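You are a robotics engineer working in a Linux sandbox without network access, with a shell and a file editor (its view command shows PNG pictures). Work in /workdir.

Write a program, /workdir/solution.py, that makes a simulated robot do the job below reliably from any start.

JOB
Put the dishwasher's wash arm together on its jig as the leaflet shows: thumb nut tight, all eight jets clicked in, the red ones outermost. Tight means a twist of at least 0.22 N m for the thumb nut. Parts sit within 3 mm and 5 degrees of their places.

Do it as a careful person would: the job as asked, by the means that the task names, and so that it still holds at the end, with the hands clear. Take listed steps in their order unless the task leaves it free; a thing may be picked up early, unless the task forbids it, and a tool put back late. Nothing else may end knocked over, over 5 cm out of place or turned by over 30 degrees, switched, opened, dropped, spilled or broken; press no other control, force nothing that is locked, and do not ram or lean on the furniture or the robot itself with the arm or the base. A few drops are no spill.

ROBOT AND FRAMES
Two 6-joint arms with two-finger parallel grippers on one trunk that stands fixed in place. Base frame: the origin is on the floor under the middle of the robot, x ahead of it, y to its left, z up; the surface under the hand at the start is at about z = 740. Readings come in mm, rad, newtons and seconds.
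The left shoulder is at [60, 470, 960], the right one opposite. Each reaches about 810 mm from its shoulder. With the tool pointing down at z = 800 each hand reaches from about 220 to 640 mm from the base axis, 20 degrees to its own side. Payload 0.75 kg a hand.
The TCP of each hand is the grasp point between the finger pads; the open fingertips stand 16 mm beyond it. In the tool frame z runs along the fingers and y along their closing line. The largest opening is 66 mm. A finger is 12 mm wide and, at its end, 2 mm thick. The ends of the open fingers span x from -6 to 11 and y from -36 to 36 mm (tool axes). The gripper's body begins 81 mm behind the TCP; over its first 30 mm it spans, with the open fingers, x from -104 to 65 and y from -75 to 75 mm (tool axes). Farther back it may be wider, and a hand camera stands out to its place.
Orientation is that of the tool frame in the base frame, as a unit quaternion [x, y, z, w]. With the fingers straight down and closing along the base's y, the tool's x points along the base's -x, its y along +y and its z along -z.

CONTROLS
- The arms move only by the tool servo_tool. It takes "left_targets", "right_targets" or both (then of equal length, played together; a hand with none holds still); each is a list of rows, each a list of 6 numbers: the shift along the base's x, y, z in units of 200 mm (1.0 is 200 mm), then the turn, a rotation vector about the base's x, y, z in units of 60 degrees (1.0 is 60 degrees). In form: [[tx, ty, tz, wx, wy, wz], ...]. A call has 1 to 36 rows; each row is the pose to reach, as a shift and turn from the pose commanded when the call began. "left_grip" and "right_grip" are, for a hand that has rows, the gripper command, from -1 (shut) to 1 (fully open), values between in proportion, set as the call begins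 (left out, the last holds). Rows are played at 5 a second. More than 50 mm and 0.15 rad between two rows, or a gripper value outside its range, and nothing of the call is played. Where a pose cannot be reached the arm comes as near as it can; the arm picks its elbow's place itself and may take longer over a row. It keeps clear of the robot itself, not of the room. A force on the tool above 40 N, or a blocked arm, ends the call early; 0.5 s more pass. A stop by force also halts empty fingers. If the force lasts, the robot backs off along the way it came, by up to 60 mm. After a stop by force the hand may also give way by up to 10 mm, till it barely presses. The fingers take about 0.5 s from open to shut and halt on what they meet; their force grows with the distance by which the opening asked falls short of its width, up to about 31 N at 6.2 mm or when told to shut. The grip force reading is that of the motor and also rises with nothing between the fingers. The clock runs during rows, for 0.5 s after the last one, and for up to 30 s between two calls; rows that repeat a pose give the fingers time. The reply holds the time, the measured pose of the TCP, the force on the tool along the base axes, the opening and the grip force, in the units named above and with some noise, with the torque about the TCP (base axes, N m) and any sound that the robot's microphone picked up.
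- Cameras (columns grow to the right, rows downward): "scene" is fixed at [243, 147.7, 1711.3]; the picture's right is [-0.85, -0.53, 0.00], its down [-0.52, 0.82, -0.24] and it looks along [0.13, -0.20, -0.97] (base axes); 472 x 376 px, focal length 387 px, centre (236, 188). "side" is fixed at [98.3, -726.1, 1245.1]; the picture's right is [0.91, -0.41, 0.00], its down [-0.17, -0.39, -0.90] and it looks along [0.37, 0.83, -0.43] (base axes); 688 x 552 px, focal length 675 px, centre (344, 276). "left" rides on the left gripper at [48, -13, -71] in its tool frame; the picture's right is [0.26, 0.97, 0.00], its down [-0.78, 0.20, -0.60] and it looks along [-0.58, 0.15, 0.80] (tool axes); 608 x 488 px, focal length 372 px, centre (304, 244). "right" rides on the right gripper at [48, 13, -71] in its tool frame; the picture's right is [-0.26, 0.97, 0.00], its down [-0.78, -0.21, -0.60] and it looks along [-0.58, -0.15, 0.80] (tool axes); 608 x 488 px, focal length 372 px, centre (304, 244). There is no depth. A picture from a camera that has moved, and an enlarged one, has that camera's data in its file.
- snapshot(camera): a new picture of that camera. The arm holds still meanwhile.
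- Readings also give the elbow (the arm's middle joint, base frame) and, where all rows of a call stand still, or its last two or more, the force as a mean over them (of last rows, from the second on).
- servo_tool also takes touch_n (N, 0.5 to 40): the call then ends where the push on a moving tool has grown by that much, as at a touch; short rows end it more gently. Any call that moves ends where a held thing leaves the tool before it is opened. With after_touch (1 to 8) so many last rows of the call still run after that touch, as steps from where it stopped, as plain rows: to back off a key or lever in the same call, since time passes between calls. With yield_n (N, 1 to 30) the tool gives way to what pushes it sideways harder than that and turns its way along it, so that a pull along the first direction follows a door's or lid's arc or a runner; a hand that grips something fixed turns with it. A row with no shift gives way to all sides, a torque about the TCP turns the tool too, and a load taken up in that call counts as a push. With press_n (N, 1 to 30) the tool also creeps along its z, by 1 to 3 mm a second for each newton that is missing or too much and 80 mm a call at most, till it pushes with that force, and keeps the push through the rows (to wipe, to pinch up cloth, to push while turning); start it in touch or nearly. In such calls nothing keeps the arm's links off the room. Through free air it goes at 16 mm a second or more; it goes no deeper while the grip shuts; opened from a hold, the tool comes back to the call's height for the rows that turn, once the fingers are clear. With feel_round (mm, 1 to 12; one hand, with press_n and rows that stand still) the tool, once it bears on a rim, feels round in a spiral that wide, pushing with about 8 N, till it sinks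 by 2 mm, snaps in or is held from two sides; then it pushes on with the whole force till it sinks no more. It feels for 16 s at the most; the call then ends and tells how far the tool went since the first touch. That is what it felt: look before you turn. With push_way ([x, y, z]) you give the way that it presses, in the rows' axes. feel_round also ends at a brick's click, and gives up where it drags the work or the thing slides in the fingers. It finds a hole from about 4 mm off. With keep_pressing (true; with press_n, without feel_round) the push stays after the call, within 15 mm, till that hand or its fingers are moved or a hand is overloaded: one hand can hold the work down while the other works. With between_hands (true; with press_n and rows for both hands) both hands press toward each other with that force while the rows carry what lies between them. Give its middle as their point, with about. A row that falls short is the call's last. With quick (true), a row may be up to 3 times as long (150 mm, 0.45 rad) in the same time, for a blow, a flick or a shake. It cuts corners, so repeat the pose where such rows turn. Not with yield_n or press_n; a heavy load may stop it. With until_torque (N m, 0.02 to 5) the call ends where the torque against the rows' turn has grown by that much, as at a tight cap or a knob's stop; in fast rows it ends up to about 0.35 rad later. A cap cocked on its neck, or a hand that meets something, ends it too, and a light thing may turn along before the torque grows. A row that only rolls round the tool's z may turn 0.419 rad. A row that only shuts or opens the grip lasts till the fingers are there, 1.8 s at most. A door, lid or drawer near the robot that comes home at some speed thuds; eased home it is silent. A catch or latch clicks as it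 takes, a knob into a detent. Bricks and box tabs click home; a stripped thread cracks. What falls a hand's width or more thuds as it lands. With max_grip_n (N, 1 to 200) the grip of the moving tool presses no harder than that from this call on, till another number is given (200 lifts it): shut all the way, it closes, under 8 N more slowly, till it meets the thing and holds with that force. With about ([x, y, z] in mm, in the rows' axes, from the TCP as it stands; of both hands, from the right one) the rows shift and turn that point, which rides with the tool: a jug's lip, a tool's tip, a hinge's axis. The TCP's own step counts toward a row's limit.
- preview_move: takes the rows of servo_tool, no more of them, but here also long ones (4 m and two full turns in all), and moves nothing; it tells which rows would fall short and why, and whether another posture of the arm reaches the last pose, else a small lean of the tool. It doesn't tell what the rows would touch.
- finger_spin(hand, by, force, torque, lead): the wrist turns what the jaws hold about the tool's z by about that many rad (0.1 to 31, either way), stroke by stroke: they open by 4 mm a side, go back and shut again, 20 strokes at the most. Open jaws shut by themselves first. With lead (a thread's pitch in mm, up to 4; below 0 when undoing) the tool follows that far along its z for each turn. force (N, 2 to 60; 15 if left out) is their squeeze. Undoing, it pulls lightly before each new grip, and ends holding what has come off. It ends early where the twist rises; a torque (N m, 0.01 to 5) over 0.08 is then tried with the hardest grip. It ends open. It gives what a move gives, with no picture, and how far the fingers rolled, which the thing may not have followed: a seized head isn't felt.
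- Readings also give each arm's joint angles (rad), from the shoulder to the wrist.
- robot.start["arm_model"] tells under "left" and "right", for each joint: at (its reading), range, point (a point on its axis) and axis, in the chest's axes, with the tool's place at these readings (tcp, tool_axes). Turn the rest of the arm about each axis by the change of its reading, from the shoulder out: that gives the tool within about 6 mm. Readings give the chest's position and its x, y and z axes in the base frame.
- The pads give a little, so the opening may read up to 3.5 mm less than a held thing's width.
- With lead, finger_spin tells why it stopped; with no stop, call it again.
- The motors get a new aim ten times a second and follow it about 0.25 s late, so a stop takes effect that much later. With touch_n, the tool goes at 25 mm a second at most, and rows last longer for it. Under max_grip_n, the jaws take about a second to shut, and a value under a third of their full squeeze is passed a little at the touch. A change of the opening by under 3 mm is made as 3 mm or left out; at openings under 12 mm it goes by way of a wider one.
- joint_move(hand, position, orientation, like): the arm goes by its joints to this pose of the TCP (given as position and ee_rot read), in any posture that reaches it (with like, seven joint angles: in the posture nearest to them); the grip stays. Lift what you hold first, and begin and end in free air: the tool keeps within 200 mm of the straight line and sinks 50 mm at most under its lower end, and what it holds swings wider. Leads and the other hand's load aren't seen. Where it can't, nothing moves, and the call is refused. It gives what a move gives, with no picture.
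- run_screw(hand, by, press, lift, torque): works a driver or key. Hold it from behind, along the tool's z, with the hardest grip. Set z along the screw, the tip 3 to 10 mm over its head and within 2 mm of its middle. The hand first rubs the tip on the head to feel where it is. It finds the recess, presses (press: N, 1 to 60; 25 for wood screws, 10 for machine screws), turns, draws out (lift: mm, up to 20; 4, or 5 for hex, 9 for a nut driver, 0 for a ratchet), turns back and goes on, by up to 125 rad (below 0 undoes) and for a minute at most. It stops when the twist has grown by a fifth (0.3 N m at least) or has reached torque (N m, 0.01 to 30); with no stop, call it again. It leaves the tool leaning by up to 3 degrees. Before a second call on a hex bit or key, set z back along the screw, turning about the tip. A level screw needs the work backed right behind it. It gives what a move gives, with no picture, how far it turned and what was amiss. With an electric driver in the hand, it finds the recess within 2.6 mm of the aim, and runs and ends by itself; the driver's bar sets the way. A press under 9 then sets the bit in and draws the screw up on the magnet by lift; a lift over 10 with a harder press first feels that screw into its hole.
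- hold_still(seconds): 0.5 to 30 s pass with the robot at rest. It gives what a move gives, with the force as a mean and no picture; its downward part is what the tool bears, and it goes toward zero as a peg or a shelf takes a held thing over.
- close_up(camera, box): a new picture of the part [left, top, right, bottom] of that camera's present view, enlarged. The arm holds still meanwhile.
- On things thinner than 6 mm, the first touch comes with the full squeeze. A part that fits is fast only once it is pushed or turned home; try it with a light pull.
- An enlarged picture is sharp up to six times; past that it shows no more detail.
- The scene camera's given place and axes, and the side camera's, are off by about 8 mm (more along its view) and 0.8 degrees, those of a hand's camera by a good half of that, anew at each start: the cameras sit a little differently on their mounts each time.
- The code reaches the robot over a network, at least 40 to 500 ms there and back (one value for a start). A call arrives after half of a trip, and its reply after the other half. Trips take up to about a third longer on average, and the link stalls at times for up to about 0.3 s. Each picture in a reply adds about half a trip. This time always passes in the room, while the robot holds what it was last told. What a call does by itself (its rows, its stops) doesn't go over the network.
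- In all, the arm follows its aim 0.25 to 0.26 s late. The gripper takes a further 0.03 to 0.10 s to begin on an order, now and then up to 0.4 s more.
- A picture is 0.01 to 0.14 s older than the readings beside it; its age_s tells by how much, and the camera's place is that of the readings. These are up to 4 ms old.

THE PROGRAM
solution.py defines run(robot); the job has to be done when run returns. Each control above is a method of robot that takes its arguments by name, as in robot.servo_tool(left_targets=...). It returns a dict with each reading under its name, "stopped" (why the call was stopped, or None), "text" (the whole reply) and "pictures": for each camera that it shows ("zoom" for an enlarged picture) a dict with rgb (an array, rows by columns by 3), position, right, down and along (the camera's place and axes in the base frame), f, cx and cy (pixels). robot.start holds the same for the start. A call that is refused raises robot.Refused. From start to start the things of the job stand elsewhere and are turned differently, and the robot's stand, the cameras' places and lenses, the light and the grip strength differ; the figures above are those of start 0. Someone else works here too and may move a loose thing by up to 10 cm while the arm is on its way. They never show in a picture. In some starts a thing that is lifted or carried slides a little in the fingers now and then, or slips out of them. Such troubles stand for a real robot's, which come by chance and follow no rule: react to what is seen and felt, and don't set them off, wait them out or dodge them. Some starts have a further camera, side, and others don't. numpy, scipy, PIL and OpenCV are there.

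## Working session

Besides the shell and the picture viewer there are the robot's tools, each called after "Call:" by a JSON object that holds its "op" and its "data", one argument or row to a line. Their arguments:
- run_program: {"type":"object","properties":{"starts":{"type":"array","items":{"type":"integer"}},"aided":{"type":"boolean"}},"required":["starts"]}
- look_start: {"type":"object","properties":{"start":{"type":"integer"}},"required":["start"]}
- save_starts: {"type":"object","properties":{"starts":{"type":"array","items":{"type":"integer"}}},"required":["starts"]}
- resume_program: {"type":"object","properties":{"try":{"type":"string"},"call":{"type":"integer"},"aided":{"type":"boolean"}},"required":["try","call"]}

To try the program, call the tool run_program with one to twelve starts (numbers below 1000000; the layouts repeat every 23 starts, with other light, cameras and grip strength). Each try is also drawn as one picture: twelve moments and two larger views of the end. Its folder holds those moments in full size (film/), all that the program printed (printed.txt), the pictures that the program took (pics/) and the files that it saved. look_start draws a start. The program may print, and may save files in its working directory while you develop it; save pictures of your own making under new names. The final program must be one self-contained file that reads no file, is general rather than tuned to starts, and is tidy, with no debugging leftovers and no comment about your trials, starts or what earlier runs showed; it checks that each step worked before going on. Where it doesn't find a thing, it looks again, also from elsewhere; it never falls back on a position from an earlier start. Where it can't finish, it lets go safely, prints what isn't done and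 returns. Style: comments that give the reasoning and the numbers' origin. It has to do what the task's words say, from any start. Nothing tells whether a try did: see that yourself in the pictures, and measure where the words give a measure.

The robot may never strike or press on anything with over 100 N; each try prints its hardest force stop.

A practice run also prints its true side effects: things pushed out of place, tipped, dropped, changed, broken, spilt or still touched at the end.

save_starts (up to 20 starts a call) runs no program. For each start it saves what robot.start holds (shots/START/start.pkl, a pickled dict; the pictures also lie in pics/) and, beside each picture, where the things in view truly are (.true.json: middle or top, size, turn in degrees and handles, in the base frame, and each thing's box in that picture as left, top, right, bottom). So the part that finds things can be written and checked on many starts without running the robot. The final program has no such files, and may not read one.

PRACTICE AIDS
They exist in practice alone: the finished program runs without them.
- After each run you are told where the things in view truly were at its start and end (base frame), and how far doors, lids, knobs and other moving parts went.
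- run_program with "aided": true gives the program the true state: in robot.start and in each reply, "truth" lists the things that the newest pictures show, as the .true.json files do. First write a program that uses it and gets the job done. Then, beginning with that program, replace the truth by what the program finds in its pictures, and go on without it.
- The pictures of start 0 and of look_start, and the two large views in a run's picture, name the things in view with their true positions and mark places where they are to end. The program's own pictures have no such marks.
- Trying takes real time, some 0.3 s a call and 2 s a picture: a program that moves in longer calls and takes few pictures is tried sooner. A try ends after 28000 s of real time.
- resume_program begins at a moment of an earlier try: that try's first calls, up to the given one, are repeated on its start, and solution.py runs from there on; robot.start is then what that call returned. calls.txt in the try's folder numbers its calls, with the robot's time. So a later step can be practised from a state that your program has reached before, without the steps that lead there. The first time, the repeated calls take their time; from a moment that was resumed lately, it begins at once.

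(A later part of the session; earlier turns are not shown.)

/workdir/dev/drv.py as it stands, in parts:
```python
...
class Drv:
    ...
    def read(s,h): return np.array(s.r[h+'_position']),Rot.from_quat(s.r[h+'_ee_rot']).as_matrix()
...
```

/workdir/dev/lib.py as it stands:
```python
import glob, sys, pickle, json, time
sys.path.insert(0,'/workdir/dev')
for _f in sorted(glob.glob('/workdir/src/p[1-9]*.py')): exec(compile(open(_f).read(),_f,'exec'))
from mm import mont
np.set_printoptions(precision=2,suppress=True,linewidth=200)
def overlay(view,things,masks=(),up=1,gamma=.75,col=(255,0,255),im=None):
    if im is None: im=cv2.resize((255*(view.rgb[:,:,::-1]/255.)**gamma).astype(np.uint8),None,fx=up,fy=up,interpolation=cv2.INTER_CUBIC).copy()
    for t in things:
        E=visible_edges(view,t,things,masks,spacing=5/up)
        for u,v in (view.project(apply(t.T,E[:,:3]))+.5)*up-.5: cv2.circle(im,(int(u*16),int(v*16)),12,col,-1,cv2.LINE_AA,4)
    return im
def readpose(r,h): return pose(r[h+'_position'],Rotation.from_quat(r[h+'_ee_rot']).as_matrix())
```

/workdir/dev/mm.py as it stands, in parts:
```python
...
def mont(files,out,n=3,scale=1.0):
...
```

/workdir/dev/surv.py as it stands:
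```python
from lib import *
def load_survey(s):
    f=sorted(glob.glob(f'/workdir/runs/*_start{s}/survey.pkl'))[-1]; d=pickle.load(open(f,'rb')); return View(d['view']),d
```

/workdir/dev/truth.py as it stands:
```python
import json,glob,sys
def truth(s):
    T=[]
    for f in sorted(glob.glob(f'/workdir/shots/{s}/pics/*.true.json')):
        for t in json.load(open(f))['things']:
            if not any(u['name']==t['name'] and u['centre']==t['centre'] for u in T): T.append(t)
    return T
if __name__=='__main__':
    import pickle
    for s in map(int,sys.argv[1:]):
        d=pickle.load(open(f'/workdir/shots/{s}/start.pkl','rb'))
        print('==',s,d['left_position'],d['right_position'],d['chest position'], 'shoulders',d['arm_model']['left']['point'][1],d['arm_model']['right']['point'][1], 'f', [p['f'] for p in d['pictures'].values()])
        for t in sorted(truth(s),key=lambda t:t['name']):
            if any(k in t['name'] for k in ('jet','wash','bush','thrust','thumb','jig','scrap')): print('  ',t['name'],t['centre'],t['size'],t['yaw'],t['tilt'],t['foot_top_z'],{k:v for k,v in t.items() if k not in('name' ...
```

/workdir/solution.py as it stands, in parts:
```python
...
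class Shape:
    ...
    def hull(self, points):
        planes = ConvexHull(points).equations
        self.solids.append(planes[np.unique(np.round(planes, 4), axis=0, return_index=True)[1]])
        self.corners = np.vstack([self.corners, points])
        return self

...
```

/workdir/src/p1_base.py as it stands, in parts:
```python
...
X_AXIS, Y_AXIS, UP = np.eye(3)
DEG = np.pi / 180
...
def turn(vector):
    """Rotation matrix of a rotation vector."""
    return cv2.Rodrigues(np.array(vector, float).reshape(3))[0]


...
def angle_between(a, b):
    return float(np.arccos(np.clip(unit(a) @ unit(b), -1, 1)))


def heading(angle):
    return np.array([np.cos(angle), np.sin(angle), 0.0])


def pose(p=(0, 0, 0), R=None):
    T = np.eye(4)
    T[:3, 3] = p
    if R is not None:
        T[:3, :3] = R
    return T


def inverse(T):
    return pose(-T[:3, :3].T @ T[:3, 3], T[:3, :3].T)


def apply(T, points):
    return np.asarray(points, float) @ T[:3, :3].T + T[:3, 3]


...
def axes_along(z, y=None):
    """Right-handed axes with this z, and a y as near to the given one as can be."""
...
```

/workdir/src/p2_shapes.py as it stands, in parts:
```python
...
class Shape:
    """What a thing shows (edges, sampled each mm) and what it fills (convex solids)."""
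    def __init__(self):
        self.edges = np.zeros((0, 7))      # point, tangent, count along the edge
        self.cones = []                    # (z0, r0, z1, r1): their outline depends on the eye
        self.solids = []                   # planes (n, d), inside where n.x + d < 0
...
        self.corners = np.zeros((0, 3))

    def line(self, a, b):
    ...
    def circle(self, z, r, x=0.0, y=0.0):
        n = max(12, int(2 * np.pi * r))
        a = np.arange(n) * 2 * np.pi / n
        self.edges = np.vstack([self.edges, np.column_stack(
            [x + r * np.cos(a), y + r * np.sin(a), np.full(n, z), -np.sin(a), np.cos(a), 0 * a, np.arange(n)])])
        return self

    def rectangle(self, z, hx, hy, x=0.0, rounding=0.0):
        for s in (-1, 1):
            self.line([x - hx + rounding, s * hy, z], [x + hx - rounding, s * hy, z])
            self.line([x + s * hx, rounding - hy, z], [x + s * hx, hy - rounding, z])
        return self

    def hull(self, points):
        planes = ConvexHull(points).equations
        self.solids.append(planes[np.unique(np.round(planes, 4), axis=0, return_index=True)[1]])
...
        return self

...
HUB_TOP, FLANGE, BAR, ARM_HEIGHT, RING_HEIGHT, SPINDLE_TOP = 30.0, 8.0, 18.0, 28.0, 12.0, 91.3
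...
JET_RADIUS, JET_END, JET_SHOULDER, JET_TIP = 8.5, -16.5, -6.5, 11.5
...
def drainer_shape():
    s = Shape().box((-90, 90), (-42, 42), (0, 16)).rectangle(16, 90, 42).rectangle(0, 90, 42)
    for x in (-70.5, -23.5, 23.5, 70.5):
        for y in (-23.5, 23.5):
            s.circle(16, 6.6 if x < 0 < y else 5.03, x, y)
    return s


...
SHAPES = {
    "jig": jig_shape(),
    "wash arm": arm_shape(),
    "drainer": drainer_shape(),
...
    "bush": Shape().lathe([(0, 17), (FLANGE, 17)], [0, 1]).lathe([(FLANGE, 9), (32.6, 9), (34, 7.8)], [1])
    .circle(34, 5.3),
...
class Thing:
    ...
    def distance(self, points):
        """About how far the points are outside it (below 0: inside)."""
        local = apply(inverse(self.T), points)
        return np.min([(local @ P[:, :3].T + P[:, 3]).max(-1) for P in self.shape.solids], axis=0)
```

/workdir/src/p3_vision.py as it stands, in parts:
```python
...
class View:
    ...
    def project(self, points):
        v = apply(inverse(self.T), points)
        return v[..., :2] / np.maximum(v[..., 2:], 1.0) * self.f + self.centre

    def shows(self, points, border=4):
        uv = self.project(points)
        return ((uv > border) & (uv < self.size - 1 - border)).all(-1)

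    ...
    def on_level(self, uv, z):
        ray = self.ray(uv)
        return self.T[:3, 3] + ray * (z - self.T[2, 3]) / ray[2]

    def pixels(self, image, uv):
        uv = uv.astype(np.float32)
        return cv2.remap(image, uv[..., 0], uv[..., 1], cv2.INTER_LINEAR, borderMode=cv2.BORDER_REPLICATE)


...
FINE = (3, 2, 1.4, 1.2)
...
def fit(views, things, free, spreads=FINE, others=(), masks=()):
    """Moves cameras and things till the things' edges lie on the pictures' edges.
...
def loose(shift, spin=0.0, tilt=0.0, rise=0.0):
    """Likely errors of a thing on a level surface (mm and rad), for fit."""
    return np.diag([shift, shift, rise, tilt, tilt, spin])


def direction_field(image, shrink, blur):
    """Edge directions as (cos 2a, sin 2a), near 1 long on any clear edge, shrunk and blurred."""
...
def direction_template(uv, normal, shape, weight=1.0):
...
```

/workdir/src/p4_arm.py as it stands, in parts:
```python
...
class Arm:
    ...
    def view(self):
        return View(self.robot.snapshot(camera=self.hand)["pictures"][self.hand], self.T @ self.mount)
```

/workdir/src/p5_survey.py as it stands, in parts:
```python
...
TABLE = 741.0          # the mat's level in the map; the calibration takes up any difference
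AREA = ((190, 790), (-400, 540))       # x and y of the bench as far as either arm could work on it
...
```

View /workdir/dev/m.png

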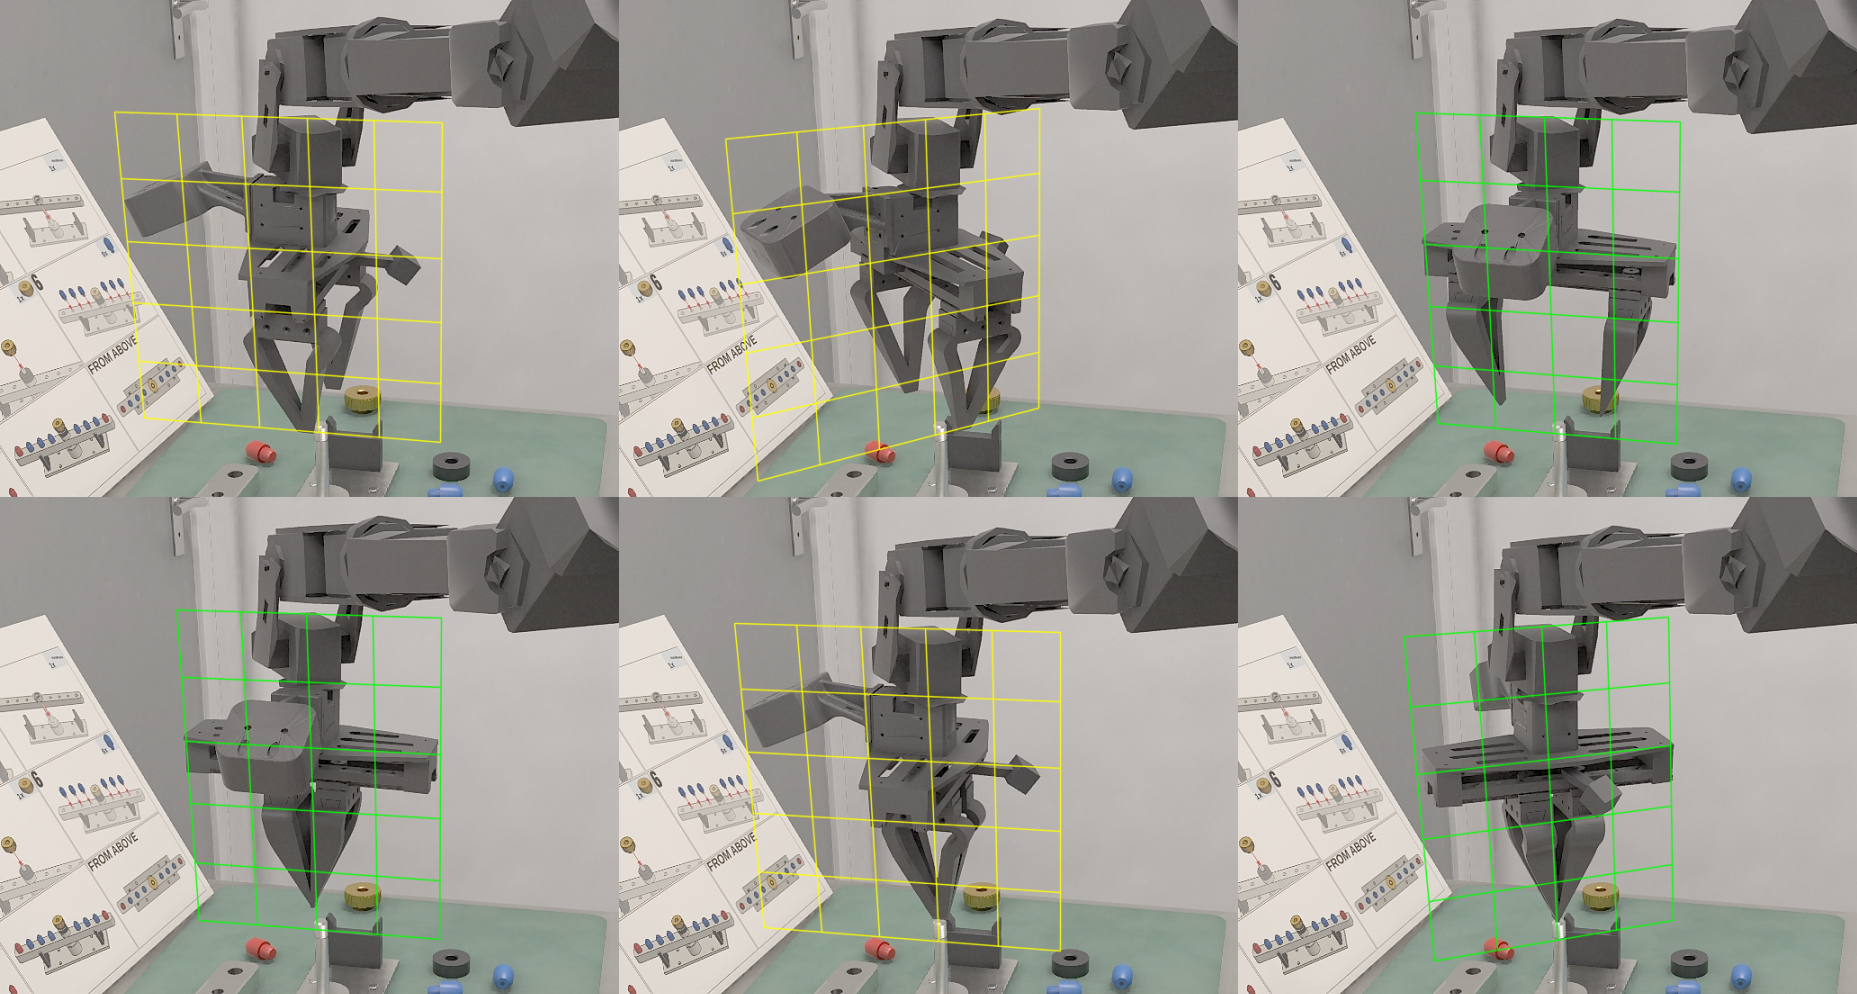

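```bash
cd /workdir
python3 - <<'EOF'
s=open('/workdir/src/p2_shapes.py').read()
s=s.replace('''    "drainer": drainer_shape(),
''','''    "drainer": drainer_shape(),
    "mat": Shape().box((-256, 256), (-190, 190), (-3, -1)).rectangle(0, 256, 190, rounding=16),
    "tray": Shape().box((-60, 60), (-50, 50), (0, 30)).rectangle(30, 60, 50, rounding=12),
''')
open('/workdir/src/p2_shapes.py','w').write(s)
EOF
cat >> src/p5_survey.py <<'EOF'
def colour_mask(view, kind):
    """Where the picture has this kind's colour. Ratios bear up under any light; 12 quiets dark grain."""
    r, g, b = np.moveaxis(cv2.GaussianBlur(view.rgb.astype(np.float32), (0, 0), 1.0) + 12, 2, 0)
    if kind == "blue jet":
        return (b > 1.28 * g) & (b > 1.5 * r)
    if kind in ("red jet", "tray"):
        return (r > 1.75 * g) & (r > 1.75 * b)
    if kind == "thumb nut":
        return (r > 1.6 * b) & (g > 1.35 * b) & (r > g)
    if kind == "mat":
        return (g > 1.12 * r) & (g > b)
    return np.maximum(np.maximum(r, g), b) < 1.45 * np.minimum(np.minimum(r, g), b)


def silhouette(view, things, box=None):
    """Which pixels (of the box left, top, right, bottom) the things cover."""
    left, top, right, bottom = (0, 0, *view.size) if box is None else box
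    out = np.zeros((bottom - top, right - left), np.uint8)
    for thing in things:
        for corners in thing.shape.hulls:
            uv = np.clip(view.project(apply(thing.T, corners)) - [left, top], -4000, 4000)
            cv2.fillConvexPoly(out, cv2.convexHull(np.round(16 * uv).astype(np.int32)), 1, shift=4)
    return out > 0


def colour_share(view, thing, mask, others=()):
    """How much of what the view shows of the thing has the mask's colour, and how many pixels that is."""
    uv = view.project(apply(thing.T, thing.shape.corners))
    box = np.r_[np.clip(uv.min(0), 0, view.size - 2), np.clip(uv.max(0) + 1, 1, view.size)].astype(int)
    box[2:] = np.maximum(box[2:], box[:2] + 1)
    shown = silhouette(view, [thing], box) & ~silhouette(view, others, box)
    return mask[box[1]:box[3], box[0]:box[2]][shown].sum() / max(shown.sum(), 1), int(shown.sum())


def outline_matches(view, kind, level, yaws, count):
    """Poses on the bench at which the edges that this kind has at that level best match the picture."""
    (x0, x1), (y0, y1) = AREA
    x, y = np.meshgrid(np.arange(x0 - 60, x1 + 60.0), np.arange(y0 - 60, y1 + 60.0))
    points = np.dstack([x, y, np.full_like(x, TABLE + level)])
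    field = direction_field(view.pixels(view.image, view.project(points)), 2, 0.8) * view.shows(points[::2, ::2])[..., None]
    E = SHAPES[kind].edges
    E = E[(np.abs(E[:, 2] - level) < 2.5) & (np.abs(E[:, 5]) < 0.1)]
    best, turns = np.full(field.shape[:2], -1, np.float32), np.zeros(field.shape[:2])
    for yaw in yaws:
        R = turn(yaw * UP)
        at = (E[:, :3] @ R.T)[:, :2] / 2
        half = np.ceil(np.abs(at).max(0)).astype(int)
        template = direction_template(at + half, np.cross(UP, E[:, 3:6] @ R.T), 2 * half[::-1] + 1, 1 / len(E))
        padded = cv2.copyMakeBorder(field, half[1], half[1], half[0], half[0], cv2.BORDER_CONSTANT)
        score = cv2.matchTemplate(padded, template, cv2.TM_CCORR)
        turns[score > best], best = yaw, np.maximum(score, best)
    found = []
    for _ in range(count):
        u, v = cv2.minMaxLoc(best)[3]
        found.append(pose([x[2 * v, 2 * u] + 0.5, y[2 * v, 2 * u] + 0.5, TABLE], turn(turns[v, u] * UP)))
        cv2.circle(best, (u, v), 4, -1, -1)
    return found


# For each kind: the level of its plainest edges, the turns to try, and whether it has a colour to check.
SEARCHES = {"mat": (0, np.arange(80, 100.1, 0.5), True), "jig": (6, np.arange(78, 103, 1.5), False),
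            "drainer": (16, np.arange(0, 360, 3), False), "wash arm": (BAR, np.arange(0, 180, 1), False),
            "tray": (30, np.arange(0, 180, 4), True), "thumb nut": (18, [0], True),
            "bush": (FLANGE, [0], True), "thrust ring": (RING_HEIGHT, [0], True)}
ROUND = ("bush", "thrust ring", "thumb nut")


def level_under(point, things):
    """Height of what a small thing would rest on there: the jig's plate, the drainer or the bench."""
    for thing in things:
        height = {"jig": 6, "drainer": 16}.get(thing.kind)
        if height and thing.distance(np.r_[point[:2], TABLE + 3]) < 0:
            return TABLE + height
    return TABLE


def find_thing(view, kind, known, masks=()):
    """The likeliest thing of this kind that isn't one of the known ones, or None."""
    level, yaws, coloured = SEARCHES[kind]
    mask, best, best_score = colour_mask(view, kind) if coloured else None, None, 0.45
    brightness = view.rgb.mean(2)
    for T in outline_matches(view, kind, level, np.array(yaws) * DEG, 12 if kind in ROUND else 3):
        if kind in ROUND:
            floor = level_under(T[:3, 3], known)
            T[:3, 3] = view.on_level(view.project(T[:3, 3] + level * UP), floor + level) - level * UP
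        thing = Thing(kind, T)
        middle = thing.p + (level + 1) * UP * (kind != "mat")
        if kind != "mat" and any(t.distance(middle) < 0 for t in known):
            continue
        score, count = fit([view], [thing], {thing: loose(4, 0.03)}, (4, 3) + FINE, known, masks)[0][thing]
        if coloured:
            # The ring is darker than the bench as a whole, the bush lighter; both are without hue.
            shade = {"thrust ring": brightness < np.median(brightness), "bush": brightness > np.median(brightness)}
            score *= min(1, colour_share(view, thing, mask & shade.get(kind, True), masks)[0] / 0.6)
        if count > 15 and score > best_score:
            best, best_score = thing, score
    if best:
        best.score = best_score
    return best


def lying(kind, point, yaw):
    return Thing(kind, pose(point, axes_along(heading(yaw))))


def jet_freedom(jet, shift=2.0):
    """Likely errors of a jet that lies or stands on something; it may also rest aslant on an edge."""
    basis = np.zeros((6, 5))
    basis[:3, :3], basis[3:, 3:] = np.diag([shift, shift, 0.5]), jet.T[:3, :2] * [0.2, 0.1]
    return basis


def find_jets(view, kind, known, masks=()):
    """All jets of this colour but the known ones, the thickest patch of colour first."""
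    mask = colour_mask(view, kind)
    same = [t for t in known if t.kind == kind or (kind, t.kind) == ("red jet", "tray")]
    mask &= ~cv2.dilate(silhouette(view, same).astype(np.uint8), np.ones((7, 7))).astype(bool)
    mask = cv2.morphologyEx(mask.astype(np.uint8), cv2.MORPH_CLOSE, np.ones((3, 3)))
    found = []
    for _ in range(40):
        _, radius, _, peak = cv2.minMaxLoc(cv2.distanceTransform(mask, cv2.DIST_L2, 5))
        if radius < 4:
            break
        floor = level_under(view.on_level(peak, TABLE + 11), known)
        centre = view.on_level(peak, floor + JET_RADIUS)
        px_per_mm = view.f / max((centre - view.T[:3, 3]) @ view.T[:3, 2], 1)
        jet = None
        if 4.5 < radius / px_per_mm < 11.5:
            guesses = [lying(kind, centre + shift * heading(yaw), yaw)
                       for yaw in np.arange(24) * np.pi / 12 for shift in (-3, 0, 3)]
            for way, height in ((UP, -JET_END), (-UP, JET_TIP), (UP, -JET_SHOULDER)):
                guesses.append(Thing(kind, pose(view.on_level(peak, floor + height), axes_along(way))))
            jet = best_jet(view, guesses, mask > 0, known + found, masks)
        if jet:
            found.append(jet)
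            mask[cv2.dilate(silhouette(view, [jet]).astype(np.uint8), np.ones((5, 5))) > 0] = 0
        cv2.circle(mask, peak, int(radius) + 2, 0, -1)
    return found


def best_jet(view, guesses, mask, others, masks):
    """Refines the guesses that cover the most colour and the least else; returns the best, or None."""
    def cover(jet):
        share, count = colour_share(view, jet, mask)
        return count * (share - 0.45)

    best, best_score = None, 0.0
    guesses = sorted(guesses, key=cover, reverse=True)
    tried = []
    for jet in guesses:
        if len(tried) == 3:
            break
        if all(angle_between(jet.axis, axis) > 0.9 for axis in tried):
            tried.append(jet.axis)
            support = fit([view], [jet], {jet: jet_freedom(jet)}, FINE, others, masks)[0][jet][0]
            score = cover(jet) * (1 + support)
            if score > best_score and support > 0.4 and colour_share(view, jet, mask)[0] > 0.6:
                best, best_score = jet, score
                best.score = support
    return best


EOF
python3 - <<'EOF'
s=open('/workdir/src/p2_shapes.py').read()
s=s.replace('''        self.corners = np.zeros((0, 3))
''','''        self.hulls = []                    # the corners of each solid
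        self.corners = np.zeros((0, 3))
''').replace('''        self.corners = np.vstack([self.corners, points])
''','''        self.hulls.append(points)
        self.corners = np.vstack(self.hulls)
''')
open('/workdir/src/p2_shapes.py','w').write(s)
EOF
cat > dev/t3.py <<'EOF'
from surv import *
from truth import truth
ims=[]
for s in map(int,sys.argv[1:]):
    v,d=load_survey(s); K=[]; t0=time.time()
    for kind in SEARCHES:
        t=find_thing(v,kind,K)
        if t: K.append(t)
        else: print(s,'MISSING',kind)
    t1=time.time()
    for kind in ('blue jet','red jet'): K+=find_jets(v,kind,K)
    t2=time.time()
    fr={t:(jet_freedom(t,20) if 'jet' in t.kind else loose(20,.03)) for t in K}; fr[(v,)]=np.diag([8,8,15,.014,.014,.014])
    sup,cov=fit([v],K,fr,FINE)
    T=truth(s); E=[]
    for t in K:
        n={'bush':'bearing bush','drainer':'jet drainer','tray':'scrap tray'}.get(t.kind,t.kind); c=[np.array(u['centre']) for u in T if u['name']==n]
        if c:
            p=t.p-2.5*t.axis*('jet' in t.kind); e=min((p-u for u in c),key=lambda e:np.hypot(*e[:2])); E.append((t,e[:2],p[:2]))
    P=np.array([p for _,_,p in E]); e=np.array([e for _,e,_ in E]); ok=np.linalg.norm(e-np.median(e,0),axis=1)<12; m=P[ok].mean(0)
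    A=np.zeros((len(P),2,4)); A[:,0,0]=A[:,1,1]=1; A[:,:,2]=(P-m)[:,::-1]*[-1,1]; A[:,:,3]=P-m
    x=np.linalg.lstsq(A[ok].reshape(-1,4),e[ok].ravel(),rcond=None)[0]; r=np.linalg.norm(e-A@x,axis=1)
    jig=[t for t in K if t.kind=='jig'][0]
    print(s,'t %.1f %.1f'%(t1-t0,t2-t1),'off',x*[1,1,57.3,100],'res %.1f'%r[ok].max(),'jets',sum('jet' in t.kind for t in K),'bad',[(E[i][0].kind,E[i][2].round()) for i in np.flatnonzero(r>2)],' '.join('%s %.2f'%(t.kind[:4],sup[t][0]) for t in K), 'mat',apply(inverse(jig.T),K[0].p))
    im=overlay(v,K); (x0,x1),(y0,y1)=AREA
    X,Y=np.meshgrid(np.arange(jig.p[0]+220,jig.p[0]-250,-.75),np.arange(jig.p[1]+420,jig.p[1]-290,-.75),indexing='ij'); ims.append(v.pixels(im,v.project(np.dstack([X,Y,X*0+TABLE]))))
mont(ims[:6],'/workdir/dev/m.png',2,1)
if ims[6:]: mont(ims[6:12],'/workdir/dev/m2.png',2,1)
EOF
cd dev; python3 t3.py 0 1 2 3 4 5 6 7 8 9 10 11
```

```text
0 t 9.1 0.6 off [ -1.09 -21.11  -0.75  -0.02] res 1.4 jets 10 bad [('blue jet', array([859., 295.])), ('blue jet', array([484., 462.]))] mat 0.76 jig 0.95 drai 1.00 wash 0.98 tray 0.82 thum 0.95 bush 0.94 thru 0.78 blue 0.85 blue 0.81 blue 0.85 blue 0.90 blue 0.87 blue 0.84 blue 0.75 blue 0.44 red  0.87 red  0.84 mat [29.1  14.95  0.  ]
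1 t 8.8 0.3 off [11.21 -5.14 -0.03 -0.03] res 1.1 jets 8 bad [] mat 0.51 jig 0.91 drai 0.85 wash 0.97 tray 0.84 thum 0.97 bush 0.88 thru 0.84 blue 0.86 blue 0.81 blue 0.80 blue 0.83 blue 0.90 blue 0.94 red  0.84 red  0.88 mat [28.38 32.87  0.  ]
2 t 8.9 0.9 off [ 0.7  -8.41 -0.2   0.36] res 1.4 jets 11 bad [('blue jet', array([930., 419.])), ('blue jet', array([538., 535.])), ('blue jet', array([930., 397.]))] mat 1.00 jig 0.87 drai 0.99 wash 0.98 tray 0.92 thum 0.97 bush 0.74 thru 0.88 blue 0.85 blue 0.91 blue 0.85 blue 0.44 blue 0.88 blue 0.73 blue 0.83 blue 0.48 blue 0.45 red  0.86 red  0.90 mat [-0.26 15.35  0.  ]
3 t 9.0 0.6 off [ 6.64 15.85 -1.01  0.15] res 0.8 jets 9 bad [('blue jet', array([541., 637.]))] mat 0.88 jig 0.91 drai 0.96 wash 0.94 tray 0.99 thum 0.95 bush 0.82 thru 0.98 blue 0.76 blue 0.86 blue 0.82 blue 0.83 blue 0.80 blue 0.84 blue 0.50 red  0.84 red  0.86 mat [ 0.74 14.66  0.  ]
4 t 8.7 0.6 off [ -5.83 -11.63   0.13   0.08] res 0.6 jets 8 bad [] mat 0.81 jig 0.90 drai 0.88 wash 0.92 tray 0.98 thum 0.76 bush 0.77 thru 0.97 blue 0.86 blue 0.82 blue 0.86 blue 0.76 blue 0.85 blue 0.82 red  0.86 red  0.80 mat [-11.26  15.05   0.  ]
5 t 9.1 0.5 off [ 11.67 -14.28  -0.5    0.12] res 1.2 jets 11 bad [('blue jet', array([547., 646.])), ('blue jet', array([551., 708.])), ('blue jet', array([592., 697.]))] mat 0.96 jig 0.95 drai 0.96 wash 0.98 tray 0.74 thum 0.97 bush 0.84 thru 0.88 blue 0.86 blue 0.86 blue 0.81 blue 0.37 blue 0.86 blue 0.88 blue 0.72 blue 0.44 blue 0.38 red  0.90 red  0.89 mat [ 0.33 15.49  0.  ]
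6 t 8.9 0.5 off [-7.87 22.65  0.26  0.02] res 2.8 jets 8 bad [('tray', array([424., 475.])), ('blue jet', array([474., 240.])), ('blue jet', array([689., 208.]))] mat 0.50 jig 0.88 drai 0.64 wash 0.98 tray 0.86 thum 0.98 bush 0.78 thru 0.95 blue 0.87 blue 0.79 blue 0.86 blue 0.84 blue 0.90 blue 0.88 red  0.87 red  0.81 mat [-9.99 32.51  0.  ]
7 t 8.7 0.5 off [-5.96 -4.45 -0.07 -0.04] res 1.4 jets 8 bad [] mat 0.80 jig 0.93 drai 0.77 wash 0.96 tray 0.66 thum 0.90 bush 0.86 thru 0.77 blue 0.82 blue 0.82 blue 0.83 blue 0.75 blue 0.81 blue 0.84 red  0.87 red  0.87 mat [-11.2   14.89   0.  ]
8 t 8.7 0.5 off [ 8.92 10.87  0.49  0.45] res 0.9 jets 9 bad [('blue jet', array([550., 544.]))] mat 0.70 jig 0.89 drai 1.00 wash 0.99 tray 1.00 thum 0.97 bush 0.84 thru 0.94 blue 0.80 blue 0.86 blue 0.87 blue 0.81 blue 0.87 blue 0.93 blue 0.47 red  0.87 red  0.84 mat [ 0.05 34.19  0.  ]
9 t 9.3 0.7 off [-4.12 17.7   0.47  0.28] res 1.0 jets 8 bad [] mat 0.92 jig 0.94 drai 0.99 wash 0.99 tray 0.72 thum 0.95 bush 0.83 thru 0.89 blue 0.79 blue 0.86 blue 0.89 blue 0.87 blue 0.80 blue 0.83 red  0.82 red  0.77 mat [-0.14 15.23  0.  ]
10 t 9.0 0.5 off [ 5.38 -4.75  0.42  0.6 ] res 5.0 jets 8 bad [('tray', array([388., 402.]))] mat 1.00 jig 0.87 drai 1.00 wash 0.93 tray 0.92 thum 0.98 bush 0.91 thru 0.94 blue 0.84 blue 0.85 blue 0.87 blue 0.85 blue 0.84 blue 0.87 red  0.91 red  0.88 mat [-0.69 15.15  0.  ]
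11 t 9.1 0.7 off [ 8.82 -8.26 -0.03  0.48] res 1.2 jets 8 bad [] mat 0.86 jig 0.88 drai 0.87 wash 0.99 tray 0.84 thum 0.97 bush 0.83 thru 0.84 blue 0.80 blue 0.81 blue 0.84 blue 0.83 blue 0.74 blue 0.84 red  0.82 red  0.85 mat [ 0.36 33.93  0.  ]
```

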